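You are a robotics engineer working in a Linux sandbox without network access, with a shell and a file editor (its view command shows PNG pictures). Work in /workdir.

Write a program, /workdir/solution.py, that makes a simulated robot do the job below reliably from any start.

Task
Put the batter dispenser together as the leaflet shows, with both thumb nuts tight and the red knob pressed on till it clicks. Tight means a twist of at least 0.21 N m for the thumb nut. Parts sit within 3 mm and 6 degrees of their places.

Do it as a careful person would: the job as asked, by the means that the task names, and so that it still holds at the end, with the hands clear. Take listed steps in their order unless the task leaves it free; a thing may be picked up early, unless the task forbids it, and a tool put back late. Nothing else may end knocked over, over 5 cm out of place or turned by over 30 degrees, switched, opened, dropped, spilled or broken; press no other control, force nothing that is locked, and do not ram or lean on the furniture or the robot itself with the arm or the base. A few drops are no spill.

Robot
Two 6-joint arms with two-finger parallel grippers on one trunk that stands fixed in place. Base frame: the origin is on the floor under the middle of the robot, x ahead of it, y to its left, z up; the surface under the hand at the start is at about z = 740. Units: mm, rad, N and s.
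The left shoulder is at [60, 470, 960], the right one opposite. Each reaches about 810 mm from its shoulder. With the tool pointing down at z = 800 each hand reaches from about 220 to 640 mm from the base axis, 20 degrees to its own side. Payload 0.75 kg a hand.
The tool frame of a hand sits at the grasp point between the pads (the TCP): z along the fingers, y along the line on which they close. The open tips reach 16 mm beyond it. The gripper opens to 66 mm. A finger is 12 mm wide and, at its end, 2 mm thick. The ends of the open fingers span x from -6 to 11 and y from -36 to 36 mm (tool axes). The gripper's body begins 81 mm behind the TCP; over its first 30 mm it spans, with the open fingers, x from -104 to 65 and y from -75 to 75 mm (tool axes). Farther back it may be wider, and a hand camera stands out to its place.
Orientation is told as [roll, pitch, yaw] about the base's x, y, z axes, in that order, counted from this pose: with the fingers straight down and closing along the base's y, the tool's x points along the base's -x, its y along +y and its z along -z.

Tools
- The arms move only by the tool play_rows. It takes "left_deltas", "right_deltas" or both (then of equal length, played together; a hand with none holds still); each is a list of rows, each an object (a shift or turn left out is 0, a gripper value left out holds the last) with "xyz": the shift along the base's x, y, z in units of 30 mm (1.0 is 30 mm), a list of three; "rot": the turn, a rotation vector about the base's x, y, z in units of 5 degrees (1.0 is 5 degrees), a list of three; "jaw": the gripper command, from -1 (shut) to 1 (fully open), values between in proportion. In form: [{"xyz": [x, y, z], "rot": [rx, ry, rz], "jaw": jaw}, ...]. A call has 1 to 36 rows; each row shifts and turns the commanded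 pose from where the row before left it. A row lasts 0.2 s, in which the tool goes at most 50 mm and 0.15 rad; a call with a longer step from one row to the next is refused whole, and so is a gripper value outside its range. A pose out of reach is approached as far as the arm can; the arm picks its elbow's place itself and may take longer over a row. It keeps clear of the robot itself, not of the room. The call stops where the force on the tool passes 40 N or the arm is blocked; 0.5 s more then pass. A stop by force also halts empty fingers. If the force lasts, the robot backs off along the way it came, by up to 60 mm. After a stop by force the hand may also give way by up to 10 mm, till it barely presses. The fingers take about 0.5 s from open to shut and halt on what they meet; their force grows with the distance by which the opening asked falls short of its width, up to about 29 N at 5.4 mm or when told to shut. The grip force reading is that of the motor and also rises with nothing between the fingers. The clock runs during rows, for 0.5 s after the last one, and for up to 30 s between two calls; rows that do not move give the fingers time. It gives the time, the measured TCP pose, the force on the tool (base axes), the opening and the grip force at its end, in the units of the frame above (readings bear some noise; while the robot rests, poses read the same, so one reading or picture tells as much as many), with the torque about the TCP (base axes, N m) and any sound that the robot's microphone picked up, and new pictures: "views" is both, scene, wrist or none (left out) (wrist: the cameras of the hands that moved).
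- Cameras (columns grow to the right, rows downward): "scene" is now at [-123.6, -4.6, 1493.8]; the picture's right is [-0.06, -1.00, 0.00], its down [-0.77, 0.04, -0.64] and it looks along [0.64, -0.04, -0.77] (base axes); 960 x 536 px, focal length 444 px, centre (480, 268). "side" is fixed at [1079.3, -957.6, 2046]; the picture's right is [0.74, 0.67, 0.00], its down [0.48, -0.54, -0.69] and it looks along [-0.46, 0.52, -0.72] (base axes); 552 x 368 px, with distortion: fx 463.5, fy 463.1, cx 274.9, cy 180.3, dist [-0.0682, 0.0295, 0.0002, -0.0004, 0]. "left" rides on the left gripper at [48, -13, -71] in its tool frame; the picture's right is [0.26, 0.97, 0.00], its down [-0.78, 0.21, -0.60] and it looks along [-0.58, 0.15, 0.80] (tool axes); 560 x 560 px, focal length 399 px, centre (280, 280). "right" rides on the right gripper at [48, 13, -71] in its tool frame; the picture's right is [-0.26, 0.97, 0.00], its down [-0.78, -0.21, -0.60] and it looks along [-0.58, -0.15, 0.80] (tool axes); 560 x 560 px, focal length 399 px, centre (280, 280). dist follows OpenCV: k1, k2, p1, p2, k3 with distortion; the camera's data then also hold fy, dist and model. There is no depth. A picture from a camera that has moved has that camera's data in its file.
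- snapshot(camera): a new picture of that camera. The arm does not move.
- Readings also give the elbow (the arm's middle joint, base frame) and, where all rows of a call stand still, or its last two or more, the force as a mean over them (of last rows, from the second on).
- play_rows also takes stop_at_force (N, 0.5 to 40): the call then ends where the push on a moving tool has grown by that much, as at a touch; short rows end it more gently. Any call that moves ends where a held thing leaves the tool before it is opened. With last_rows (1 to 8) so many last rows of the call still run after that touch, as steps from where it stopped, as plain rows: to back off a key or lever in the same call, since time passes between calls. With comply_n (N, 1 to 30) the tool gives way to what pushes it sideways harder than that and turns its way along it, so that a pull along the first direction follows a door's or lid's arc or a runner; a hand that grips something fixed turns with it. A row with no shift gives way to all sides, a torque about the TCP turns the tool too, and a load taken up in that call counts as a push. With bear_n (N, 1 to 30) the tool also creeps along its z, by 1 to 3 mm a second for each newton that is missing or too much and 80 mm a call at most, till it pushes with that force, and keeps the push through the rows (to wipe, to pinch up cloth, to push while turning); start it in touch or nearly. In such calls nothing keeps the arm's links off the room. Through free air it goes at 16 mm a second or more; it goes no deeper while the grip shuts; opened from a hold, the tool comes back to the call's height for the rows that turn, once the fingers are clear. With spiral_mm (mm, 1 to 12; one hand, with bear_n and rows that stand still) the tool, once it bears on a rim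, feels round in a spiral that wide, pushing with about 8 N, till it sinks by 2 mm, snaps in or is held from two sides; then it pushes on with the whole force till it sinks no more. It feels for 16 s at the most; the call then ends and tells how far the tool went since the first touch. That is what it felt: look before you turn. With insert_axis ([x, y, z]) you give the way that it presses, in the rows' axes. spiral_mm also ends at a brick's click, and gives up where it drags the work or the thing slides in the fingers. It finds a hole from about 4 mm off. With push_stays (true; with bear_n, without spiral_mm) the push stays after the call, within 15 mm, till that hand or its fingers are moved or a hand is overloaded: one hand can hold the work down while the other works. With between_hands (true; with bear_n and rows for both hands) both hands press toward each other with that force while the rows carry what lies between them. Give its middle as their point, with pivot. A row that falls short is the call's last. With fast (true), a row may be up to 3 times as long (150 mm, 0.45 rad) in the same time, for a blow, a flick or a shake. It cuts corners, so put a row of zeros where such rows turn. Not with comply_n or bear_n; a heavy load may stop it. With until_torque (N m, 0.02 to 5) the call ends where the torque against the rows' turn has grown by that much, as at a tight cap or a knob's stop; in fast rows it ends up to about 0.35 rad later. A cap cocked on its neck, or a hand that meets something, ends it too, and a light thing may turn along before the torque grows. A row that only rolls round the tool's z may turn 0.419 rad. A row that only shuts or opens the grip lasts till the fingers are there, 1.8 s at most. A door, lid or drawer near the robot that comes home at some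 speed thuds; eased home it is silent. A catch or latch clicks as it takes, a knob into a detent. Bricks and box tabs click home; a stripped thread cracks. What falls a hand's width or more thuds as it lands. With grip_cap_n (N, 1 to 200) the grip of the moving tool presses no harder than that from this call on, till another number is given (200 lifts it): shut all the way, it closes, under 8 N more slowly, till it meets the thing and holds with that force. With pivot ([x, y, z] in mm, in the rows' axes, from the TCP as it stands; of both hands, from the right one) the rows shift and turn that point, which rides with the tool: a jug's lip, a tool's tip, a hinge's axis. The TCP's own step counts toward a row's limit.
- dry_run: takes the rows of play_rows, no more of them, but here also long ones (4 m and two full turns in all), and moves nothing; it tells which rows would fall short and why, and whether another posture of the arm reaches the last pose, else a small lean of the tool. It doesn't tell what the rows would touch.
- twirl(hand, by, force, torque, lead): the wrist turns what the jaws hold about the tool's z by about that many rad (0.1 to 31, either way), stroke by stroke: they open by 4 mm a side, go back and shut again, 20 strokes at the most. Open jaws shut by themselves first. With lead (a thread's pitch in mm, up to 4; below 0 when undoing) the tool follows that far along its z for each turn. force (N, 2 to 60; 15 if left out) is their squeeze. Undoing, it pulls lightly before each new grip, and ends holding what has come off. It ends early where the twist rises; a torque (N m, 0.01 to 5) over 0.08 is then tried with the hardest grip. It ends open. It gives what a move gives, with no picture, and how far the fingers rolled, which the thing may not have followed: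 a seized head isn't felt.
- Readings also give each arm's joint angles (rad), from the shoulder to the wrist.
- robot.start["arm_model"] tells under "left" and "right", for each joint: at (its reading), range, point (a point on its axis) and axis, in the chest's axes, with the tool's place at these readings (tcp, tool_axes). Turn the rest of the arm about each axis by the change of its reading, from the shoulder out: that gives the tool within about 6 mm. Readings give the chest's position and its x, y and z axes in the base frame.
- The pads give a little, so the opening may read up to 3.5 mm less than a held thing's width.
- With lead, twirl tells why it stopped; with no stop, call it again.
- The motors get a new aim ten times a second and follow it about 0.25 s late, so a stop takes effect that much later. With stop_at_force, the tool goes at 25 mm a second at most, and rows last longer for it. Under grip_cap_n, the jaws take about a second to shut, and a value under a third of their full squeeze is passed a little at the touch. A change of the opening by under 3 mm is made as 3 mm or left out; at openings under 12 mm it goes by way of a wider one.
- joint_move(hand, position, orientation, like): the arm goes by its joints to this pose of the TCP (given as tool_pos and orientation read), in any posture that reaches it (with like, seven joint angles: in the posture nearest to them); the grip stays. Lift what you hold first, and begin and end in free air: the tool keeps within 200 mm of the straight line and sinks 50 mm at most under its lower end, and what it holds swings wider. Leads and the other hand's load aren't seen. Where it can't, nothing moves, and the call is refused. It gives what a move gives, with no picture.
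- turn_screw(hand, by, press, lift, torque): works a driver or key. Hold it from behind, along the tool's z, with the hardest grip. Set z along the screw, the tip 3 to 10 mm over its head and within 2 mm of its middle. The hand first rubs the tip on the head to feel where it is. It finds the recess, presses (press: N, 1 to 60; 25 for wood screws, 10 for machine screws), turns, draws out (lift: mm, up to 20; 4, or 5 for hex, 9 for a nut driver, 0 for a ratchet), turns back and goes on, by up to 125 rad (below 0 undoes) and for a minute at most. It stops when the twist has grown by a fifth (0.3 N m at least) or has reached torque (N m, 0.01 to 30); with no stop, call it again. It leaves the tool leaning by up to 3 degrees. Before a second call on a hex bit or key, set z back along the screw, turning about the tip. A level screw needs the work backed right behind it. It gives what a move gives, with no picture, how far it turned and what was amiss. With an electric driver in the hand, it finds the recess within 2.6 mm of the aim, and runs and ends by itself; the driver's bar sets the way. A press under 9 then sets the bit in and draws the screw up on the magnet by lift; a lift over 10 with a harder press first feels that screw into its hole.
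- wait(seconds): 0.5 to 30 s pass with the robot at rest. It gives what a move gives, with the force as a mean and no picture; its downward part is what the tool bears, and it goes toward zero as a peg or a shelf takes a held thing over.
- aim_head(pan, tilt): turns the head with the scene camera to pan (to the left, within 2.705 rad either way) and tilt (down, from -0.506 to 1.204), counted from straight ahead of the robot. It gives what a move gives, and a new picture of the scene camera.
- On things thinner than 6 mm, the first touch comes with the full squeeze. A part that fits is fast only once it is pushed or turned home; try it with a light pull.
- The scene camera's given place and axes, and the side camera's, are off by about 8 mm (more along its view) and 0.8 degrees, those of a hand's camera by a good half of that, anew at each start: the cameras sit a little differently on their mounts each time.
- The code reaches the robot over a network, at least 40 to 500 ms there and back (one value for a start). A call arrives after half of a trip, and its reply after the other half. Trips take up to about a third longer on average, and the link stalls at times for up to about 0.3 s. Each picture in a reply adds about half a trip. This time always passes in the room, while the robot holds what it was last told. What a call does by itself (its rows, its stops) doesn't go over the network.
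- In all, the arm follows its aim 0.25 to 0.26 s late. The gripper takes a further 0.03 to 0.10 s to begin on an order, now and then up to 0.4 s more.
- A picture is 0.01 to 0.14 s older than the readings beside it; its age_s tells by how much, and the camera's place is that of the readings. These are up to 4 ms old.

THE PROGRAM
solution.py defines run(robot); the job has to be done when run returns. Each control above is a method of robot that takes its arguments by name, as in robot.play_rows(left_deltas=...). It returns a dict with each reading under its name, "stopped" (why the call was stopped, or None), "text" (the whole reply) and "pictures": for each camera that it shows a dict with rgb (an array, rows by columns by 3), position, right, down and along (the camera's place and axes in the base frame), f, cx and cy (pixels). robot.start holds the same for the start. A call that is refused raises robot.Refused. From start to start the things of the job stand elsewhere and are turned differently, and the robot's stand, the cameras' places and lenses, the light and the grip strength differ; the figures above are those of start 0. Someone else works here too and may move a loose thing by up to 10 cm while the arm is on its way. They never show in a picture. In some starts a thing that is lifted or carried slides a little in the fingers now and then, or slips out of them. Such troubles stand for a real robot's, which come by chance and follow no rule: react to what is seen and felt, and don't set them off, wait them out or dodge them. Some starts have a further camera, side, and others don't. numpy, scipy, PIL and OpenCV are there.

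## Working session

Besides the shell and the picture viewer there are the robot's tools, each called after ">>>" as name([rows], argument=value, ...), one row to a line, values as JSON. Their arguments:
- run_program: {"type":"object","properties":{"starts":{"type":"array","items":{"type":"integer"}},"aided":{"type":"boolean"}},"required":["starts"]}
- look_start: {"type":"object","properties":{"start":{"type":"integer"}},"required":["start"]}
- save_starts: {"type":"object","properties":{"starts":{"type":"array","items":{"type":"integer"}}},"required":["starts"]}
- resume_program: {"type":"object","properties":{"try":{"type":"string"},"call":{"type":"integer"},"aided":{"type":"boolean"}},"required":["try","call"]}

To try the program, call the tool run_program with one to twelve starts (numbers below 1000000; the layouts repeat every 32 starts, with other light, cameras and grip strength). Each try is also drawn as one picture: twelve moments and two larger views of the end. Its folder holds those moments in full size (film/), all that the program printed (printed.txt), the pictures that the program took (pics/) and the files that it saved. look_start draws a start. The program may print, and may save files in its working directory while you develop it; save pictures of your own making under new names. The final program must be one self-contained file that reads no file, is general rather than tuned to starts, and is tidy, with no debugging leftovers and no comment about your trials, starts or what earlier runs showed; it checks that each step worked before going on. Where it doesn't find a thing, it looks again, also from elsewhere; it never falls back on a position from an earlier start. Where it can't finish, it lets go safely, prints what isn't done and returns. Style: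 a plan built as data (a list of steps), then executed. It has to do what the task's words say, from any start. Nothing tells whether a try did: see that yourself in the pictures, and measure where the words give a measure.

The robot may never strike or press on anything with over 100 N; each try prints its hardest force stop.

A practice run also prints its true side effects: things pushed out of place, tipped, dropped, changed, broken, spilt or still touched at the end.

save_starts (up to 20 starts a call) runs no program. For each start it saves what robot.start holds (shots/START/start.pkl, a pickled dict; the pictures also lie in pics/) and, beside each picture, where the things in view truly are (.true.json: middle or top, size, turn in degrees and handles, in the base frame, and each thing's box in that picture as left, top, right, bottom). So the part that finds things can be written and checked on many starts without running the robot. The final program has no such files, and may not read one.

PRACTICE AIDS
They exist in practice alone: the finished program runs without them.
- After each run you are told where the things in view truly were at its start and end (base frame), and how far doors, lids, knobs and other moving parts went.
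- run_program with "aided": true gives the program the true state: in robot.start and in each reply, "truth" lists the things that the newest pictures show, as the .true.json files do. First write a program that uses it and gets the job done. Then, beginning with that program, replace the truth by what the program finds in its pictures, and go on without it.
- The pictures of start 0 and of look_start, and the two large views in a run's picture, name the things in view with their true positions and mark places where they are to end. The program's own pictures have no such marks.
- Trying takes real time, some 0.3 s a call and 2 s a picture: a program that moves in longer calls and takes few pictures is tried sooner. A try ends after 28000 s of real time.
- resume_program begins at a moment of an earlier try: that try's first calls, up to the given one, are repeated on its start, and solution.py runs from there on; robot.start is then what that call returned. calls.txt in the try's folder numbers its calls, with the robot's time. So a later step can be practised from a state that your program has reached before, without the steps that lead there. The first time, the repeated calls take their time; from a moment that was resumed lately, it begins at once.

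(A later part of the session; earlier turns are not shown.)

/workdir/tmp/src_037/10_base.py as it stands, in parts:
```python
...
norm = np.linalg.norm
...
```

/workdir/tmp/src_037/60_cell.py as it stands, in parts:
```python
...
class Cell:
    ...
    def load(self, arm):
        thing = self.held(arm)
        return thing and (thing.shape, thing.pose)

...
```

>>> run_program(starts=[37,202,78,48,52,62,63,59,53,60,121,87], aided=true)

```text
start 37: the program ran to its end; ended at 3025 s after 954 calls; force stops 0; side effects: none; picture: runs/041_start37/film.png
truly, at the start (base frame, mm): dispenser base middle [476.0, -35.0, 759.0], turned -87.0 degrees; drip catcher middle [453.0, 313.0, 757.0], turned -108.0 degrees; square post middle [580.0, -195.0, 829.0], turned -90.0 degrees; square post middle [580.0, -270.0, 829.0], turned -90.0 degrees; batter funnel middle [555.0, 185.0, 800.0], turned -90.0 degrees; valve rod middle [485.0, -270.0, 815.0], turned -90.0 degrees; coil spring middle [442.0, -260.0, 763.0], turned 146.0 degrees; portion ring middle [329.0, -327.0, 753.0], turned -9.0 degrees; bridge bar middle [362.0, -17.0, 754.0], turned -90.0 degrees; thumb nut middle [306.0, -3.0, 748.0], turned 13.0 degrees; thumb nut middle [427.0, 106.0, 756.0], turned -107.0 degrees; lift knob middle [317.0, -169.0, 757.0], turned 154.0 degrees; number ball middle [365.0, 365.0, 762.0], turned -90.0 degrees; batter dispenser leaflet middle [741.0, -16.0, 873.0], turned -90.0 degrees; number ball middle [420.0, 392.0, 762.0], turned -90.0 degrees
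truly, at the end (base frame, mm): dispenser base middle [477.0, -35.0, 759.0], turned -87.0 degrees; drip catcher middle [477.0, -36.0, 767.0], turned -74.0 degrees; square post middle [473.0, 43.0, 835.0], turned 2.0 degrees; square post middle [481.0, -113.0, 835.0], turned -89.0 degrees; batter funnel middle [477.0, -34.0, 846.0], turned -87.0 degrees; valve rod middle [476.0, -34.0, 863.0], turned -42.0 degrees; coil spring middle [477.0, -33.0, 883.0], turned 92.0 degrees; portion ring middle [477.0, -32.0, 877.0], turned 128.0 degrees; bridge bar middle [477.0, -35.0, 903.0], turned -87.0 degrees; thumb nut middle [481.0, -113.0, 915.0], turned -52.0 degrees; thumb nut middle [473.0, 43.0, 915.0], turned 99.0 degrees; lift knob middle [476.0, -34.0, 930.0], turned 21.0 degrees; number ball middle [365.0, 420.0, 762.0], turned -90.0 degrees; number ball middle [365.0, 365.0, 762.0], turned -90.0 degrees; number ball middle [365.0, 475.0, 762.0], turned -90.0 degrees; number ball middle [420.0, 392.0, 762.0], turned -90.0 degrees
The dispenser is put together.
calls 954 cpu 343 MB 492 heard ['snap']

start 202: the program ran to its end; ended at 2883 s after 937 calls; force stops 0; side effects: none; picture: runs/041_start202/film.png
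truly, at the start (base frame, mm): dispenser base middle [495.0, -89.0, 759.0], turned 170.0 degrees; drip catcher middle [416.0, 255.0, 753.0], turned -8.0 degrees; square post middle [580.0, -245.0, 829.0], turned -90.0 degrees; square post middle [580.0, -320.0, 829.0], turned -90.0 degrees; batter funnel middle [506.0, 141.0, 800.0], turned 171.0 degrees; valve rod middle [485.0, -320.0, 815.0], turned -90.0 degrees; coil spring middle [311.0, -278.0, 755.0], turned -154.0 degrees; portion ring middle [663.0, -344.0, 749.0], turned -26.0 degrees; bridge bar middle [355.0, -73.0, 754.0], turned -94.0 degrees; thumb nut middle [474.0, 34.0, 748.0], turned -130.0 degrees; thumb nut middle [332.0, 66.0, 756.0], turned -146.0 degrees; lift knob middle [436.0, -256.0, 759.0], turned 20.0 degrees; number ball middle [365.0, 315.0, 762.0], turned -90.0 degrees; number ball middle [420.0, 342.0, 762.0], turned -90.0 degrees; upper globe half middle [560.0, 355.0, 785.0], turned -90.0 degrees; batter dispenser leaflet middle [741.0, -75.0, 873.0], turned -90.0 degrees
truly, at the end (base frame, mm): dispenser base middle [495.0, -89.0, 759.0], turned 170.0 degrees; drip catcher middle [494.0, -88.0, 767.0], turned 26.0 degrees; square post middle [418.0, -75.0, 835.0], turned -12.0 degrees; square post middle [571.0, -103.0, 835.0], turned -12.0 degrees; batter funnel middle [494.0, -88.0, 846.0], turned 170.0 degrees; valve rod middle [494.0, -88.0, 863.0], turned -51.0 degrees; coil spring middle [494.0, -88.0, 883.0], turned 98.0 degrees; portion ring middle [494.0, -88.0, 877.0], turned 9.0 degrees; bridge bar middle [494.0, -89.0, 903.0], turned 170.0 degrees; thumb nut middle [418.0, -75.0, 915.0], turned 91.0 degrees; thumb nut middle [571.0, -103.0, 915.0], turned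 141.0 degrees; lift knob middle [494.0, -88.0, 930.0], turned 39.0 degrees; hand wheel middle [360.0, 580.0, 765.0], turned -90.0 degrees; upper globe half middle [560.0, 355.0, 785.0], turned -90.0 degrees; draw globe base middle [490.0, 580.0, 752.0], turned -90.0 degrees
The dispenser is put together.
calls 937 cpu 355 MB 467 heard ['snap']

start 78: the program ran to its end; ended at 3610 s after 1182 calls; force stops 0; side effects: none; picture: runs/041_start78/film.png
truly, at the start (base frame, mm): dispenser base middle [512.0, 87.0, 759.0], turned -138.0 degrees; drip catcher middle [395.0, 301.0, 761.0], turned -101.0 degrees; square post middle [580.0, -95.0, 829.0], turned -90.0 degrees; square post middle [580.0, -170.0, 829.0], turned -90.0 degrees; batter funnel middle [555.0, 331.0, 800.0], turned -99.0 degrees; valve rod middle [485.0, -170.0, 815.0], turned -90.0 degrees; coil spring middle [524.0, -214.0, 763.0], turned 78.0 degrees; bridge bar middle [332.0, 68.0, 750.0], turned -90.0 degrees; thumb nut middle [331.0, 296.0, 756.0], turned -99.0 degrees; thumb nut middle [422.0, 228.0, 756.0], turned -25.0 degrees; lift knob middle [302.0, -121.0, 751.0], turned -11.0 degrees; upper globe half middle [560.0, 505.0, 785.0], turned -90.0 degrees; batter dispenser leaflet middle [741.0, 84.0, 873.0], turned -90.0 degrees
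truly, at the end (base frame, mm): dispenser base middle [510.0, 87.0, 759.0], turned -140.0 degrees; drip catcher middle [511.0, 88.0, 767.0], turned -48.0 degrees; square post middle [569.0, 138.0, 835.0], turned 40.0 degrees; square post middle [450.0, 37.0, 835.0], turned -140.0 degrees; batter funnel middle [510.0, 88.0, 846.0], turned -140.0 degrees; valve rod middle [509.0, 88.0, 863.0], turned -127.0 degrees; coil spring middle [509.0, 87.0, 883.0], turned 110.0 degrees; portion ring middle [509.0, 86.0, 877.0], turned -162.0 degrees; bridge bar middle [511.0, 88.0, 903.0], turned 40.0 degrees; thumb nut middle [450.0, 37.0, 915.0], turned -75.0 degrees; thumb nut middle [569.0, 138.0, 915.0], turned -141.0 degrees; lift knob middle [509.0, 88.0, 930.0], turned -30.0 degrees; upper globe half middle [560.0, 505.0, 785.0], turned -90.0 degrees; hand wheel middle [360.0, 730.0, 765.0], turned -90.0 degrees
Trying to stand the first post in its socket: the post did not reach its seat.
Trying to stand the valve rod in the funnel: the right arm does not reach.
The dispenser is put together.
calls 1182 cpu 407 MB 399 heard ['snap']

start 48: the program ran to its end; ended at 2801 s after 975 calls; force stops 0; side effects: none; picture: runs/041_start48/film.png
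truly, at the start (base frame, mm): dispenser base middle [522.0, -57.0, 759.0], turned -26.0 degrees; drip catcher middle [407.0, 85.0, 758.0], turned 4.0 degrees; square post middle [580.0, -195.0, 829.0], turned -90.0 degrees; square post middle [580.0, -270.0, 829.0], turned -90.0 degrees; batter funnel middle [555.0, 185.0, 800.0], turned -90.0 degrees; valve rod middle [485.0, -270.0, 815.0], turned -90.0 degrees; coil spring middle [389.0, -189.0, 763.0], turned 162.0 degrees; portion ring middle [329.0, -232.0, 757.0], turned 15.0 degrees; bridge bar middle [326.0, -27.0, 744.0], turned -91.0 degrees; thumb nut middle [319.0, 284.0, 748.0], turned -13.0 degrees; thumb nut middle [310.0, 140.0, 748.0], turned 77.0 degrees; lift knob middle [445.0, -220.0, 759.0], turned 174.0 degrees; number ball middle [365.0, 365.0, 762.0], turned -90.0 degrees
truly, at the end (base frame, mm): dispenser base middle [522.0, -57.0, 759.0], turned -26.0 degrees; drip catcher middle [522.0, -57.0, 767.0], turned -22.0 degrees; square post middle [452.0, -22.0, 835.0], turned -28.0 degrees; square post middle [592.0, -92.0, 835.0], turned -28.0 degrees; batter funnel middle [523.0, -57.0, 846.0], turned 154.0 degrees; valve rod middle [523.0, -57.0, 863.0], turned -102.0 degrees; coil spring middle [524.0, -57.0, 883.0], turned 81.0 degrees; portion ring middle [525.0, -56.0, 877.0], turned 96.0 degrees; bridge bar middle [522.0, -57.0, 903.0], turned -26.0 degrees; thumb nut middle [452.0, -22.0, 915.0], turned -158.0 degrees; thumb nut middle [592.0, -92.0, 915.0], turned 28.0 degrees; lift knob middle [523.0, -57.0, 930.0], turned 153.0 degrees; number ball middle [365.0, 420.0, 762.0], turned -90.0 degrees; number ball middle [365.0, 365.0, 762.0], turned -90.0 degrees; number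 ball middle [365.0, 475.0, 762.0], turned -90.0 degrees; number ball middle [420.0, 392.0, 762.0], turned -90.0 degrees
The dispenser is put together.
calls 975 cpu 326 MB 474 heard ['snap']

start 52: the program ran to its end; ended at 3458 s after 1158 calls; force stops 0; side effects: none; picture: runs/041_start52/film.png
truly, at the start (base frame, mm): dispenser base middle [496.0, -69.0, 759.0], turned -90.0 degrees; drip catcher middle [426.0, 257.0, 753.0], turned -87.0 degrees; square post middle [580.0, -245.0, 829.0], turned -90.0 degrees; square post middle [580.0, -320.0, 829.0], turned -90.0 degrees; batter funnel middle [555.0, 135.0, 800.0], turned -90.0 degrees; valve rod middle [485.0, -320.0, 815.0], turned -90.0 degrees; coil spring middle [460.0, -243.0, 763.0], turned -21.0 degrees; portion ring middle [407.0, -202.0, 757.0], turned 79.0 degrees; bridge bar middle [376.0, -73.0, 754.0], turned -74.0 degrees; thumb nut middle [459.0, 134.0, 756.0], turned 14.0 degrees; thumb nut middle [344.0, 253.0, 748.0], turned -175.0 degrees; lift knob middle [664.0, -370.0, 751.0], turned -60.0 degrees; number ball middle [365.0, 315.0, 762.0], turned -90.0 degrees; number ball middle [420.0, 342.0, 762.0], turned -90.0 degrees; number ball middle [365.0, 370.0, 762.0], turned -90.0 degrees; number ball middle [420.0, 397.0, 762.0], turned -90.0 degrees
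truly, at the end (base frame, mm): dispenser base middle [563.0, -71.0, 759.0], turned -83.0 degrees; drip catcher middle [565.0, -70.0, 767.0], turned -141.0 degrees; square post middle [554.0, 7.0, 835.0], turned -85.0 degrees; square post middle [572.0, -148.0, 835.0], turned -85.0 degrees; batter funnel middle [563.0, -71.0, 846.0], turned -83.0 degrees; valve rod middle [563.0, -72.0, 863.0], turned 6.0 degrees; coil spring middle [563.0, -72.0, 883.0], turned 57.0 degrees; portion ring middle [562.0, -72.0, 877.0], turned 144.0 degrees; bridge bar middle [564.0, -71.0, 903.0], turned -84.0 degrees; thumb nut middle [572.0, -148.0, 915.0], turned -111.0 degrees; thumb nut middle [554.0, 7.0, 915.0], turned -120.0 degrees; lift knob middle [563.0, -72.0, 930.0], turned -49.0 degrees; number ball middle [365.0, 425.0, 762.0], turned -90.0 degrees; number ball middle [365.0, 370.0, 762.0], turned -90.0 degrees; number ball middle [365.0, 315.0, 762.0], turned -90.0 degrees; number ball middle [420.0, 397.0, 762.0], turned -90.0 degrees
Trying to set the cup in the low ring: the base is not where it was.
The dispenser is put together.
calls 1158 cpu 358 MB 350 heard ['snap']

start 62: the program ran to its end; ended at 2905 s after 936 calls; force stops 0; side effects: none; picture: runs/041_start62/film.png
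truly, at the start (base frame, mm): dispenser base middle [458.0, -90.0, 759.0], turned -139.0 degrees; drip catcher middle [403.0, 110.0, 761.0], turned 16.0 degrees; square post middle [530.0, -245.0, 829.0], turned -90.0 degrees; square post middle [530.0, -320.0, 829.0], turned -90.0 degrees; batter funnel middle [505.0, 135.0, 800.0], turned -90.0 degrees; valve rod middle [435.0, -320.0, 815.0], turned -90.0 degrees; coil spring middle [324.0, 42.0, 755.0], turned 70.0 degrees; portion ring middle [263.0, -77.0, 749.0], turned -174.0 degrees; bridge bar middle [310.0, -75.0, 754.0], turned -90.0 degrees; thumb nut middle [289.0, 234.0, 754.0], turned -4.0 degrees; thumb nut middle [265.0, 92.0, 751.0], turned -111.0 degrees; lift knob middle [490.0, -293.0, 759.0], turned -84.0 degrees; number ball middle [315.0, 315.0, 762.0], turned -90.0 degrees; number ball middle [370.0, 342.0, 762.0], turned -90.0 degrees; number ball middle [315.0, 370.0, 762.0], turned -90.0 degrees; batter dispenser leaflet middle [691.0, -122.0, 873.0], turned -90.0 degrees
truly, at the end (base frame, mm): dispenser base middle [458.0, -90.0, 759.0], turned -140.0 degrees; drip catcher middle [459.0, -89.0, 767.0], turned 41.0 degrees; square post middle [517.0, -40.0, 835.0], turned -51.0 degrees; square post middle [399.0, -141.0, 835.0], turned -51.0 degrees; batter funnel middle [457.0, -90.0, 846.0], turned -139.0 degrees; valve rod middle [457.0, -90.0, 863.0], turned -65.0 degrees; coil spring middle [457.0, -90.0, 883.0], turned 57.0 degrees; portion ring middle [457.0, -88.0, 877.0], turned 167.0 degrees; bridge bar middle [457.0, -90.0, 903.0], turned -139.0 degrees; thumb nut middle [517.0, -40.0, 915.0], turned 146.0 degrees; thumb nut middle [399.0, -141.0, 915.0], turned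 -92.0 degrees; lift knob middle [457.0, -90.0, 930.0], turned -60.0 degrees; number ball middle [315.0, 425.0, 762.0], turned -90.0 degrees; number ball middle [315.0, 370.0, 762.0], turned -90.0 degrees; number ball middle [370.0, 397.0, 762.0], turned -90.0 degrees; number ball middle [315.0, 315.0, 762.0], turned -90.0 degrees
The dispenser is put together.
calls 936 cpu 348 MB 476 heard ['snap']

start 63: the program ran to its end; ended at 2937 s after 964 calls; force stops 0; side effects: none; picture: runs/041_start63/film.png
truly, at the start (base frame, mm): dispenser base middle [469.0, -27.0, 759.0], turned -84.0 degrees; drip catcher middle [258.0, 111.0, 758.0], turned -177.0 degrees; square post middle [530.0, -195.0, 829.0], turned -90.0 degrees; square post middle [530.0, -270.0, 829.0], turned -90.0 degrees; batter funnel middle [467.0, 216.0, 800.0], turned -161.0 degrees; valve rod middle [435.0, -270.0, 815.0], turned -90.0 degrees; coil spring middle [377.0, -69.0, 755.0], turned 96.0 degrees; bridge bar middle [310.0, -25.0, 754.0], turned -90.0 degrees; thumb nut middle [369.0, 4.0, 748.0], turned -74.0 degrees; thumb nut middle [251.0, 177.0, 748.0], turned 63.0 degrees; lift knob middle [504.0, -323.0, 757.0], turned -60.0 degrees; batter dispenser leaflet middle [691.0, -25.0, 873.0], turned -90.0 degrees; upper globe half middle [510.0, 405.0, 785.0], turned -90.0 degrees
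truly, at the end (base frame, mm): dispenser base middle [469.0, -27.0, 759.0], turned -84.0 degrees; drip catcher middle [469.0, -28.0, 767.0], turned -51.0 degrees; square post middle [461.0, 51.0, 835.0], turned 6.0 degrees; square post middle [477.0, -104.0, 835.0], turned -86.0 degrees; batter funnel middle [469.0, -26.0, 846.0], turned 96.0 degrees; valve rod middle [468.0, -26.0, 863.0], turned -24.0 degrees; coil spring middle [468.0, -26.0, 883.0], turned 168.0 degrees; portion ring middle [467.0, -25.0, 877.0], turned 83.0 degrees; bridge bar middle [468.0, -26.0, 903.0], turned -84.0 degrees; thumb nut middle [476.0, -104.0, 915.0], turned -48.0 degrees; thumb nut middle [461.0, 51.0, 915.0], turned 103.0 degrees; lift knob middle [468.0, -26.0, 930.0], turned 78.0 degrees; upper globe half middle [510.0, 405.0, 785.0], turned -90.0 degrees; hand wheel middle [310.0, 630.0, 765.0], turned -90.0 degrees; draw globe base middle [440.0, 630.0, 752.0], turned -90.0 degrees
Trying to hang the funnel on the studs: the funnel did not reach its seat.
Trying to lay the bar over the rod and the studs: the bar is no longer where it was.
The dispenser is put together.
calls 964 cpu 377 MB 500 heard ['snap']

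start 59: the program ran to its end; ended at 3800 s after 1289 calls; force stops 0; side effects: none; picture: runs/041_start59/film.png
truly, at the start (base frame, mm): dispenser base middle [473.0, -10.0, 759.0], turned -178.0 degrees; drip catcher middle [394.0, 313.0, 757.0], turned 19.0 degrees; square post middle [530.0, -195.0, 829.0], turned -90.0 degrees; square post middle [530.0, -270.0, 829.0], turned -90.0 degrees; batter funnel middle [505.0, 185.0, 800.0], turned -90.0 degrees; valve rod middle [435.0, -270.0, 815.0], turned -90.0 degrees; coil spring middle [352.0, -327.0, 755.0], turned -90.0 degrees; portion ring middle [277.0, -172.0, 757.0], turned -154.0 degrees; bridge bar middle [324.0, -25.0, 754.0], turned -85.0 degrees; thumb nut middle [377.0, 217.0, 756.0], turned -155.0 degrees; thumb nut middle [259.0, 17.0, 748.0], turned -25.0 degrees; lift knob middle [345.0, -208.0, 759.0], turned 44.0 degrees; batter dispenser leaflet middle [691.0, -25.0, 873.0], turned -90.0 degrees; number ball middle [315.0, 365.0, 762.0], turned -90.0 degrees
truly, at the end (base frame, mm): dispenser base middle [474.0, -20.0, 759.0], turned 175.0 degrees; drip catcher middle [475.0, -21.0, 767.0], turned 44.0 degrees; square post middle [396.0, -13.0, 835.0], turned -5.0 degrees; batter funnel middle [473.0, -20.0, 846.0], turned -4.0 degrees; valve rod middle [473.0, -20.0, 863.0], turned -114.0 degrees; portion ring middle [472.0, -19.0, 877.0], turned 126.0 degrees; bridge bar middle [473.0, -20.0, 903.0], turned 175.0 degrees; thumb nut middle [551.0, -27.0, 915.0], turned 53.0 degrees; thumb nut middle [396.0, -13.0, 915.0], turned -137.0 degrees; lift knob middle [473.0, -20.0, 930.0], turned -20.0 degrees; number ball middle [315.0, 420.0, 762.0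], turned -90.0 degrees; number ball middle [315.0, 365.0, 762.0], turned -90.0 degrees; number ball middle [315.0, 475.0, 762.0], turned -90.0 degrees; number ball middle [370.0, 392.0, 762.0], turned -90.0 degrees; number ball middle [370.0, 447.0, 762.0], turned -90.0 degrees; upper globe half middle [510.0, 405.0, 785.0], turned -90.0 degrees
The dispenser is put together.
calls 1289 cpu 372 MB 410 heard ['snap']

start 53: the program ran to its end; ended at 3143 s after 947 calls; force stops 0; side effects: none; picture: runs/041_start53/film.png
truly, at the start (base frame, mm): dispenser base middle [453.0, 119.0, 759.0], turned -85.0 degrees; drip catcher middle [265.0, 394.0, 759.0], turned 86.0 degrees; square post middle [530.0, -45.0, 829.0], turned -90.0 degrees; square post middle [530.0, -120.0, 829.0], turned -90.0 degrees; batter funnel middle [505.0, 335.0, 800.0], turned -90.0 degrees; valve rod middle [435.0, -120.0, 815.0], turned -90.0 degrees; coil spring middle [544.0, 145.0, 755.0], turned -154.0 degrees; portion ring middle [343.0, -50.0, 757.0], turned -80.0 degrees; bridge bar middle [310.0, 132.0, 754.0], turned -92.0 degrees; thumb nut middle [249.0, 69.0, 748.0], turned -122.0 degrees; thumb nut middle [416.0, 283.0, 756.0], turned -105.0 degrees; lift knob middle [322.0, -178.0, 756.0], turned 91.0 degrees; batter dispenser leaflet middle [691.0, 125.0, 873.0], turned -90.0 degrees; number ball middle [315.0, 515.0, 762.0], turned -90.0 degrees; number ball middle [370.0, 542.0, 762.0], turned -90.0 degrees
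truly, at the end (base frame, mm): dispenser base middle [453.0, 119.0, 759.0], turned -85.0 degrees; drip catcher middle [454.0, 118.0, 767.0], turned 137.0 degrees; square post middle [446.0, 196.0, 835.0], turned -86.0 degrees; square post middle [460.0, 41.0, 835.0], turned -87.0 degrees; batter funnel middle [453.0, 119.0, 846.0], turned -85.0 degrees; valve rod middle [453.0, 119.0, 863.0], turned -45.0 degrees; coil spring middle [453.0, 118.0, 883.0], turned -91.0 degrees; portion ring middle [453.0, 119.0, 877.0], turned -51.0 degrees; bridge bar middle [453.0, 119.0, 903.0], turned -85.0 degrees; thumb nut middle [460.0, 41.0, 915.0], turned 122.0 degrees; thumb nut middle [446.0, 196.0, 915.0], turned 95.0 degrees; lift knob middle [453.0, 119.0, 930.0], turned -128.0 degrees; number ball middle [315.0, 515.0, 762.0], turned -90.0 degrees; number ball middle [370.0, 542.0, 762.0], turned -90.0 degrees; number ball middle [315.0, 570.0, 762.0], turned -90.0 degrees; number ball middle [370.0, 597.0, 762.0], turned -90.0 degrees
The dispenser is put together.
calls 947 cpu 320 MB 396 heard ['snap']

start 60: the program ran to its end; ended at 2816 s after 1007 calls; force stops 0; side effects: none; picture: runs/041_start60/film.png
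truly, at the start (base frame, mm): dispenser base middle [415.0, -135.0, 759.0], turned 78.0 degrees; drip catcher middle [252.0, 112.0, 757.0], turned 54.0 degrees; square post middle [530.0, -295.0, 829.0], turned -90.0 degrees; square post middle [530.0, -370.0, 829.0], turned -90.0 degrees; batter funnel middle [505.0, 85.0, 800.0], turned -90.0 degrees; valve rod middle [435.0, -370.0, 815.0], turned -90.0 degrees; coil spring middle [240.0, -318.0, 755.0], turned 1.0 degrees; portion ring middle [522.0, -170.0, 749.0], turned 82.0 degrees; bridge bar middle [310.0, -125.0, 754.0], turned -90.0 degrees; thumb nut middle [386.0, 51.0, 756.0], turned -171.0 degrees; thumb nut middle [326.0, 105.0, 756.0], turned -134.0 degrees; lift knob middle [253.0, -180.0, 751.0], turned 109.0 degrees; number ball middle [315.0, 265.0, 762.0], turned -90.0 degrees; number ball middle [370.0, 293.0, 762.0], turned -90.0 degrees; number ball middle [315.0, 320.0, 762.0], turned -90.0 degrees; batter dispenser leaflet middle [691.0, -125.0, 873.0], turned -90.0 degrees
truly, at the end (base frame, mm): dispenser base middle [415.0, -135.0, 759.0], turned 78.0 degrees; drip catcher middle [416.0, -134.0, 767.0], turned 26.0 degrees; square post middle [431.0, -59.0, 835.0], turned -13.0 degrees; square post middle [399.0, -211.0, 835.0], turned -12.0 degrees; batter funnel middle [415.0, -135.0, 846.0], turned -103.0 degrees; valve rod middle [415.0, -135.0, 863.0], turned -72.0 degrees; coil spring middle [415.0, -134.0, 883.0], turned 4.0 degrees; portion ring middle [414.0, -134.0, 877.0], turned 27.0 degrees; bridge bar middle [416.0, -135.0, 903.0], turned 78.0 degrees; thumb nut middle [431.0, -59.0, 915.0], turned -51.0 degrees; thumb nut middle [399.0, -211.0, 915.0], turned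 -145.0 degrees; lift knob middle [253.0, -180.0, 751.0], turned 109.0 degrees; number ball middle [315.0, 375.0, 762.0], turned -90.0 degrees; number ball middle [315.0, 320.0, 762.0], turned -90.0 degrees; number ball middle [370.0, 348.0, 762.0], turned -90.0 degrees; hand wheel middle [310.0, 530.0, 765.0], turned -90.0 degrees
Trying to set the first thumb nut on: the right arm was stopped on its way.
Trying to set the first thumb nut on: the nut slipped from the fingers.
Trying to set the second thumb nut on: the nut did not stay in its seat.
Trying to set the second thumb nut on: the nut did not stay in its seat.
Trying to set the second thumb nut on: the nut did not stay in its seat.
Trying to set the second thumb nut on: the nut did not stay in its seat.
Trying to set the second thumb nut on: the nut did not stay in its seat.
Trying to set the second thumb nut on: the nut did not stay in its seat.
Not done: set the second thumb nut on; tighten the second thumb nut; set the red knob on the rod; press the knob till it clicks.
calls 1007 cpu 448 MB 514 heard ['thud']

start 121: the program ran to its end; ended at 2719 s after 955 calls; force stops 0; side effects: none; picture: runs/041_start121/film.png
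truly, at the start (base frame, mm): dispenser base middle [440.0, 25.0, 759.0], turned -90.0 degrees; drip catcher middle [341.0, 212.0, 761.0], turned 97.0 degrees; square post middle [530.0, -145.0, 829.0], turned -90.0 degrees; square post middle [530.0, -220.0, 829.0], turned -90.0 degrees; batter funnel middle [505.0, 235.0, 800.0], turned -90.0 degrees; valve rod middle [435.0, -220.0, 815.0], turned -90.0 degrees; coil spring middle [253.0, -167.0, 747.0], turned -89.0 degrees; portion ring middle [537.0, -3.0, 749.0], turned 31.0 degrees; bridge bar middle [335.0, 18.0, 752.0], turned -93.0 degrees; thumb nut middle [314.0, 359.0, 748.0], turned -12.0 degrees; thumb nut middle [261.0, -20.0, 748.0], turned 167.0 degrees; lift knob middle [361.0, -130.0, 759.0], turned 64.0 degrees; number ball middle [315.0, 415.0, 762.0], turned -90.0 degrees; number ball middle [370.0, 442.0, 762.0], turned -90.0 degrees; number ball middle [315.0, 470.0, 762.0], turned -90.0 degrees
truly, at the end (base frame, mm): dispenser base middle [440.0, 25.0, 759.0], turned -90.0 degrees; drip catcher middle [441.0, 24.0, 767.0], turned 52.0 degrees; square post middle [440.0, 103.0, 835.0], turned -1.0 degrees; square post middle [440.0, -53.0, 835.0], turned -1.0 degrees; batter funnel middle [440.0, 25.0, 846.0], turned -90.0 degrees; valve rod middle [440.0, 25.0, 863.0], turned -28.0 degrees; coil spring middle [441.0, 24.0, 883.0], turned -59.0 degrees; portion ring middle [440.0, 24.0, 877.0], turned 20.0 degrees; bridge bar middle [440.0, 25.0, 903.0], turned -90.0 degrees; thumb nut middle [440.0, 103.0, 915.0], turned 150.0 degrees; thumb nut middle [440.0, -53.0, 915.0], turned 146.0 degrees; lift knob middle [440.0, 25.0, 930.0], turned 153.0 degrees; number ball middle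 [315.0, 415.0, 762.0], turned -90.0 degrees; number ball middle [315.0, 470.0, 762.0], turned -90.0 degrees; number ball middle [370.0, 442.0, 762.0], turned -90.0 degrees; number ball middle [315.0, 525.0, 762.0], turned -90.0 degrees
The dispenser is put together.
calls 955 cpu 370 MB 453 heard ['snap']

start 87: the program ran to its end; ended at 2625 s after 907 calls; force stops 0; side effects: none; picture: runs/041_start87/film.png
truly, at the start (base frame, mm): dispenser base middle [436.0, -134.0, 759.0], turned -71.0 degrees; drip catcher middle [388.0, 182.0, 758.0], turned 86.0 degrees; square post middle [530.0, -295.0, 829.0], turned -90.0 degrees; square post middle [530.0, -370.0, 829.0], turned -90.0 degrees; batter funnel middle [505.0, 85.0, 800.0], turned -90.0 degrees; valve rod middle [435.0, -370.0, 815.0], turned -90.0 degrees; coil spring middle [487.0, -287.0, 763.0], turned 170.0 degrees; portion ring middle [572.0, -403.0, 757.0], turned -159.0 degrees; bridge bar middle [303.0, -117.0, 754.0], turned -89.0 degrees; thumb nut middle [255.0, -9.0, 748.0], turned -96.0 degrees; thumb nut middle [355.0, 56.0, 756.0], turned -7.0 degrees; lift knob middle [401.0, -298.0, 759.0], turned -95.0 degrees; batter dispenser leaflet middle [688.0, -136.0, 873.0], turned -90.0 degrees; upper globe half middle [510.0, 305.0, 785.0], turned -90.0 degrees
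truly, at the end (base frame, mm): dispenser base middle [435.0, -134.0, 759.0], turned -71.0 degrees; drip catcher middle [435.0, -134.0, 767.0], turned -30.0 degrees; square post middle [410.0, -60.0, 835.0], turned -72.0 degrees; square post middle [461.0, -208.0, 835.0], turned -72.0 degrees; batter funnel middle [436.0, -133.0, 846.0], turned -71.0 degrees; valve rod middle [436.0, -133.0, 863.0], turned -70.0 degrees; portion ring middle [437.0, -132.0, 877.0], turned -96.0 degrees; bridge bar middle [436.0, -134.0, 903.0], turned -71.0 degrees; thumb nut middle [461.0, -208.0, 915.0], turned -157.0 degrees; thumb nut middle [410.0, -60.0, 915.0], turned -21.0 degrees; lift knob middle [436.0, -133.0, 930.0], turned -77.0 degrees; hand wheel middle [310.0, 530.0, 765.0], turned -90.0 degrees; draw globe base middle [440.0, 530.0, 752.0], turned -90.0 degrees; upper globe half middle [510.0, 305.0, 785.0], turned -90.0 degrees; forked upright middle [395.0, 720.0, 807.0], turned -90.0 degrees; forked upright middle [395.0, 785.0, 807.0], turned -90.0 degrees
The dispenser is put together.
calls 907 cpu 346 MB 401 heard ['snap']
```

```bash
cd /workdir; cp -r src tmp/src_041; cat > tmp/t4.py <<'E'
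import pickle,sys,re,numpy as np,glob
for r in sorted(glob.glob(sys.argv[1])):
    L=pickle.load(open(f'{r}/log.pkl','rb')); out=[]; head=''
    def truth(i,h):
        p=np.array(L[i][h+'_tool_pos'])
        for d in L[i::-1]:
            T=d.get('truth') or []
            n=[t for t in T if 'nut' in t['name'] and np.linalg.norm(np.array(t['centre'])-p)<50]; b=[t for t in T if t['name']=='dispenser base']
            if n: return int(n[0]['yaw']),b and int(b[0]['yaw'])
    for l in open(f'{r}/notes.txt'):
        m=re.match(r'\[(\d+)\] (\S+) ?(.*)',l)
        if not m: continue
        i,w,rest=int(m[1]),m[2],m[3].split()
        if w=='stroke': h=rest[0]; head=f'{r[-3:]} {h[0]} lean{float(rest[2]):.0f}'; start=truth(i,h); out=[]; first=True; i0=i
        if w=='EXTRA': out.append('|' if rest[0]!='200' else '||')
        if w=='pull':
            if first: j=next(j for j in range(i0,i) if L[j]['kw'].get('grip_cap_n')==28); y0,b0=truth(j,h); prev=y0; first=False; F=L[j][h+'_finger_force']
            y,b=truth(i,h); out.append(f"{(prev-y+90)%360-90}:{float(rest[0]):.2f}"); prev=y
        if w=='TIGHT': print(head,f'F{F:.0f}',' '.join(out).replace('| ','|').replace('0.','.'),rest[0][0],'base',b0 and b and (b-b0+180)%360-180)
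E
python3 tmp/t4.py 'runs/041_*'
```

```text
121 l lean0 F25 15:.47 4:.17 0:.18 |1:.28 |1:.30 ||1:.22 ||0:.25 T base 0
121 r lean10 F25 30:.27 1:.30 1:.25 |0:.32 |1:.24 ||1:.29 ||0:.26 T base 0
202 r lean30 F26 32:.51 1:.40 1:.43 |1:.41 |1:.37 ||2:.30 ||1:.31 T base 0
202 r lean0 F26 26:.28 1:.24 1:.35 |1:.27 |1:.37 ||3:.51 ||1:.59 T base 0
t37 l lean10 F25 2:.51 0:.50 1:.40 |1:.44 |0:.39 ||1:.39 ||1:.50 T base 0
t37 r lean10 F26 20:.25 2:.16 1:.08 0:.12 1:.10 0:.29 1:.19 0:.23 |1:.16 |0:.14 ||2:.32 ||1:.24 T base 0
t48 r lean30 F26 2:.27 1:.31 0:.23 |1:.30 |1:.31 ||1:.35 ||1:.40 T base 0
t48 r lean20 F26 19:.11 0:.08 1:.00 F base 0
t48 r lean20 F26 1:.29 1:.22 1:.27 |1:.43 |1:.35 ||1:.38 ||2:.37 T base 0
t52 r lean40 F26 17:.26 1:.29 1:.20 |1:.10 |2:.24 ||6:.02 ||1:.09 T base 0
t52 r lean20 F26 12:.46 1:.20 0:.35 |1:.21 |1:.35 ||1:.37 ||0:.27 T base 0
t53 l lean0 F24 17:.33 5:.27 1:.28 |1:.23 |0:.24 ||1:.12 ||0:.15 T base 0
t53 l lean10 F24 12:.13 0:.23 1:.16 1:.15 3:.25 0:.18 1:.16 0:.16 1:.22 F base 0
t53 l lean10 F24 0:.17 1:.11 1:.26 0:.29 |1:.33 |1:.23 ||0:.21 ||1:.30 T base 0
t59 r lean40 F26 23:.24 5:.06 4:.11 1:.05 1:.19 1:.15 1:.11 1:.30 1:.12 F base 0
t59 r lean40 F26 12:.28 2:.16 1:.01 2:.29 -1:-.17 F base -3
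t59 r lean40 F26 2:.25 2:.11 1:.30 |1:.28 |1:.06 ||1:.12 ||1:.01 T base -4
t59 r lean10 F26 0:.34 1:.45 1:.48 |1:.46 |1:.41 ||0:.38 ||1:.36 T base 0
t60 r lean10 F25 22:.29 8:.08 1:.01 2:.21 12:.40 1:.26 |1:.39 |1:.47 ||1:.38 ||2:.41 T base 0
t62 r lean30 F26 27:.35 0:.09 2:.25 |1:.25 |1:.32 ||2:.22 ||1:.38 T base 0
t62 r lean0 F26 22:.23 1:.17 0:.18 1:.10 0:.12 1:.14 0:.20 1:.24 1:.26 |0:.29 |1:.27 ||1:.34 ||1:.36 T base -1
t63 l lean10 F26 29:.30 2:.43 1:.42 |1:.38 |2:.50 ||1:.54 ||2:.43 T base 0
t63 r lean0 F26 31:.22 1:.35 0:.08 |1:.36 |0:.22 ||5:.49 ||1:.44 T base 0
t78 l lean20 F25 17:.03 1:.02 0:.02 F base 0
t78 l lean20 F26 1:.04 1:.17 1:.04 8:.39 28:.26 |1:.18 |0:.28 ||1:.38 ||0:.34 T base 0
t78 l lean10 F26 1:.31 1:.22 1:.07 0:.02 0:.03 F base -1
t78 l lean10 F25 1:.27 1:.37 4:.18 |0:.24 |1:.31 ||0:-.04 ||2:.33 T base -1
t87 r lean0 F25 17:.42 6:.46 1:.47 |2:.39 |1:.35 ||1:.38 ||0:.03 T base 0
t87 r lean0 F25 25:.17 0:.16 1:.24 0:.23 |1:.28 |0:.27 ||1:.15 ||0:.25 T base 0
```

```bash
cd /workdir; grep -n "TROUBLE\|STOPPED\|HEARD\|DONE" runs/041_start60/notes.txt | tail -22 | cut -c1-200
```

```text
57:[76] DONE find the parts
69:[76] DONE move the parts that would be shut in
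96:[109] DONE set the cup in the low ring
125:[150] DONE stand the first post in its socket
153:[189] DONE stand the second post in its socket
188:[238] DONE hang the funnel on the studs
216:[277] DONE stand the valve rod in the funnel
244:[307] DONE put the spring on the rod
292:[367] DONE put the red ring on the rod
330:[416] DONE lay the bar over the rod and the studs
336:[428] HEARD thud
337:[428] STOPPED right False stopped in row 9 (right hand): the held thing left the tool; the commanded pose is now the measured one
338:[428] TROUBLE the right arm was stopped on its way
339:[428] TROUBLE the nut slipped from the fingers
382:[483] DONE set the first thumb nut on
463:[689] DONE tighten the first thumb nut
509:[754] TROUBLE the nut did not stay in its seat
544:[806] TROUBLE the nut did not stay in its seat
577:[856] TROUBLE the nut did not stay in its seat
611:[905] TROUBLE the nut did not stay in its seat
645:[956] TROUBLE the nut did not stay in its seat
679:[1005] TROUBLE the nut did not stay in its seat
```

```bash
cd /workdir; ls; wc -l src/*.py; sed -n 464,560p runs/041_start60/notes.txt | cut -c1-220
```

```text
__pycache__
dev
final.py
last.sh
mk.sh
pics
runs
shots
solution.py
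src
start0
tmp
   158 src/10_base.py
   135 src/20_shape.py
    75 src/25_parts.py
   149 src/30_view.py
   206 src/32_fit.py
    51 src/35_calib.py
   197 src/40_arm.py
   101 src/50_room.py
   121 src/55_kinds.py
   145 src/60_cell.py
   179 src/65_eyes.py
   154 src/70_skills.py
   415 src/80_build.py
    56 src/90_plan.py
  2142 total
[689] carry nut left inf [ 8.21  0.   15.56] 40.0
[689] relay nut 8.45 left [306. 140. 748.   0.   0.] 9
[692] refit nut 2.0 [ 0.51 -1.56  0.65  2.26 -1.05  0.38] 0.68 181
[696] gripped nut 26.3 [ 1.04 -0.46  2.2  -0.15 -0.09 -0.03]
[698] refit nut 1.0 [ 0.51  1.08 -0.28 -0.11  0.2   0.07] 0.57 120
[702] refit nut 1.0 [ 0.42  0.65 -0.23 -0.07 -0.35  0.05] 0.65 119
[713]    maybe nut 0.77 0.73 760 [307.09 142.16 758.67  -0.   179.67]
[713]    maybe nut 0.72 0.73 760 [307.07 142.16 758.73 134.93 179.31]
[713]    maybe nut 0.57 0.35 648 [309.41 141.62 755.58 -99.84  82.83]
[713]    maybe nut 0.63 0.71 548 [306.94 142.13 753.57 119.67   2.17]
[713]    maybe nut 0.69 0.72 547 [306.98 142.18 753.53   0.     1.81]
[713] found nut 0.72 [306.98 142.18 753.53   0.     1.81]
[713] sought nut [306.01 140.16 755.32] 3 True
[713] carry nut right 3.33 [ 1.31  1.31 24.51] 10.0
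[717] refit nut 2.0 [-0.44  0.31 -0.72 -0.16  1.06  0.  ] 0.75 180
[722] gripped nut 26.8 [ 1.1  -0.12 -2.09  0.12  0.02 -0.09]
[724] refit nut 1.0 [-0.4  -0.18  0.2   0.    1.31 -0.  ] 0.58 112
[732]    agree right [-0.19  0.74  0.52] 0.76 155
[732]    agree left [-0.03 -0.79  1.86] 0.75 144
[732]    agree left [-0.49 -1.9   0.87] 0.74 143
[732] refit base 1.0 [ 0.   -0.19  0.   -0.03  0.    0.02] 0.77 263
[732] refit nut 1.0 [-0.57 -0.47  1.45  0.39 -0.78 -0.07] 0.64 435
[732]   lined [-0.1  -0.07  0.1  -0.02 -0.01 -0.03] [ 0.14 -0.42  0.02  0.67  0.36 -0.11]
[735] hover [ 0.65  0.17  4.08  0.16 -0.32  0.2 ]
[736] peck [ 1.01  0.15 -4.97  0.01 -0.1  -0.21] [ 1.7  0.8 -0.4]
[743]    agree right [ 0.24  0.02 -0.05] 0.77 160
[743]    agree left [ 0.28 -1.25  0.96] 0.76 141
[743]    agree left [ 0.19 -2.61  1.1 ] 0.76 135
[743] refit base 1.0 [-0.06 -0.13 -0.11 -0.02  0.02  0.05] 0.77 206
[743] refit nut 1.7 [-0.03 -0.65  0.17  0.09 -4.18  0.01] 0.58 390
[743]   lined [-0.14  0.1  -0.08 -0.01 -0.02 -0.03] [ 0.   -0.63  0.13  0.1  -0.12  0.01]
[743] sits nut True [ 1.01  0.75 -1.55  4.06 -1.45 -0.27]
[750]    agree right [ 0.1  0.  -0.2] 0.79 159
[750]    agree left [ 0.2  -2.74  1.32] 0.72 133
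[750]    agree left [ 0.88 -1.51  1.26] 0.73 145
[750] refit base 1.0 [-0.12 -0.07 -0.03 -0.02  0.03  0.05] 0.76 217
[750] refit nut 3.4 [ -0.67  -0.52 -11.63  -0.62  -1.26  -0.  ] 0.68 486
[750]   lined [-0.1  -0.06  0.09 -0.01  0.    0.01] [-0.12 -0.06  0.09  0.    0.59 -0.01]
[750] sits nut True [ -0.74  -0.61 -11.44  -0.58  -0.7   -0.06]
[754]    agree right [-0.05  0.18  0.02] 0.78 151
[754]    agree left [ 0.29 -1.33  1.28] 0.71 154
[754] refit base 1.0 [-0.06 -0.08  0.14 -0.    0.    0.01] 0.77 176
[754] refit nut 3.4 [ 0.19  0.18  0.01 -0.32  0.56 -0.01] 0.71 364
[754]   lined [-0.11 -0.07  0.05 -0.   -0.01  0.01] [-0.38 -0.21  0.39 -0.03 -0.9   0.01]
[754] sits nut True [ -0.67  -0.74 -11.26  -0.93  -1.04  -0.08]
[754] TROUBLE the nut did not stay in its seat
[767] refit base 2.0 [-0.14 -0.55  0.21 -0.    0.02 -0.09] 0.78 528
[767] carry nut right 1.57 [ 4.  0. 20.] 0.0
[769] refit nut 2.0 [-0.01 -0.19  0.14  0.89 -0.09  0.02] 0.71 177
[772] gripped nut 26.5 [ 0.38  0.22  0.23 -0.07 -0.1  -0.08]
[774] refit nut 1.0 [-0.22 -0.42 -0.14 -0.   -0.2  -0.  ] 0.58 109
[781]    agree right [ 0.27  0.63 -0.23] 0.78 158
[781]    agree left [ 0.33 -0.57  1.02] 0.75 140
[781]    agree left [ 0.05 -2.17  0.92] 0.77 142
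[781] refit base 1.0 [ 0.11 -0.08 -0.    0.02  0.01 -0.06] 0.76 240
[781] refit nut 1.0 [-0.04 -0.65  0.36 -0.25  0.26 -0.  ] 0.57 373
[781]   lined [-0.44  0.19 -0.05 -0.   -0.04 -0.14] [-0.05 -0.64 -0.02  0.09 -0.29 -0.  ]
[783] hover [ 0.53  0.03  3.89  0.08 -0.26 -0.  ]
[784] peck [-0.88 -0.52 -3.95 -0.01  0.04  0.08] [-1.6 -0.8  0.1]
[792]    agree right [ 0.17 -0.1   0.04] 0.78 157
[792]    agree left [ 0.29 -2.2   1.64] 0.73 143
[792]    agree left [ 0.68 -1.56  1.21] 0.74 144
[792] refit base 1.0 [-0.19 -0.06  0.04 -0.02 -0.01  0.11] 0.73 197
[792] refit nut 1.7 [-0.14  0.03 -0.13 -0.43  1.42  0.01] 0.56 358
[792]   lined [-0.19  0.08 -0.22 -0.   -0.01  0.01] [ 0.2   0.16  0.06 -0.07 -0.86 -0.  ]
[792] sits nut True [-0.84  1.39 -1.08 -0.35  0.37  0.08]
[800]    agree right [ 0.99 -0.16 -0.19] 0.72 162
[800]    agree left [ 1.39 -1.68  1.64] 0.74 144
[800]    agree left [ 0.58 -2.45  1.96] 0.74 162
[800] refit base 1.0 [-0.03 -0.08 -0.07 -0.03  0.02  0.02] 0.73 211
[800] refit nut 8.0 [  2.33   2.62  -4.38 -31.32  14.59   0.05] 0.65 542
[800]   lined [-0.21 -0.06  0.16 -0.01 -0.    0.07] [-0.25 -0.08  0.44 -0.93 -0.29  0.46]
[800] sits nut True [ -0.8   -1.76  -2.34 -32.27  14.14   0.2 ]
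[806]    agree right [ 0.18 -0.16  0.13] 0.71 158
[806]    agree left [ 0.15 -2.42  0.64] 0.71 150
[806]    agree left [ 0.44 -1.29  1.22] 0.66 164
[806] refit base 1.0 [-0.06  0.07  0.03  0.02  0.03 -0.01] 0.71 315
[806] refit nut 3.4 [ 0.27 -0.16  0.07 -0.2  -0.24  0.21] 0.68 586
[806]   lined [-0.05  0.03  0.03  0.01  0.01 -0.01] [-0.13 -0.02  0.23 -0.27 -0.37  0.32]
[806] sits nut True [ -0.68  -1.86  -2.19 -32.82  13.38   0.51]
[806] TROUBLE the nut did not stay in its seat
[818] refit base 2.0 [-0.33 -0.15  0.16 -0.02  0.    0.09] 0.78 517
[818] carry nut right 2.07 [-0.54  0.   20.93] 30.0
[821] refit nut 2.0 [-0.48  0.22 -0.44 -0.04 -0.39  0.27] 0.67 182
[824] gripped nut 26.5 [ 0.5  -0.28  1.44  0.11 -0.01 -0.03]
[826] refit nut 1.0 [ 0.09 -0.18 -0.07  0.17 -0.62 -0.09] 0.51 114
[831]    agree right [-0.06  0.34 -0.14] 0.74 149
[831]    agree left [ 0.01 -1.17  1.49] 0.77 132
[831] refit base 1.0 [ 0.23  0.02  0.03  0.01  0.   -0.12] 0.76 168
[831] refit nut 1.0 [-0.05 -0.22 -0.09  0.08 -0.28 -0.04] 0.47 254
[831]   lined [ 0.04  0.09 -0.07  0.01 -0.01 -0.03] [-0.02 -0.26  0.04  0.1  -0.06 -0.05]
[836] hover [ 0.08 -0.67  4.62  0.07 -0.27  0.12]
[837] peck [-0.26  0.54 -5.99 -0.12 -0.02  0.05] [3.  1.4 1. ]
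[845]    agree right [ 0.1  -0.23  0.17] 0.72 151
[845]    agree left [ 0.09 -3.07  1.5 ] 0.74 135
[845]    agree left [ 0.74 -1.7   1.68] 0.76 171
[845] refit base 1.0 [-0.22  0.23 -0.1  -0.   -0.02 -0.04] 0.73 191
```

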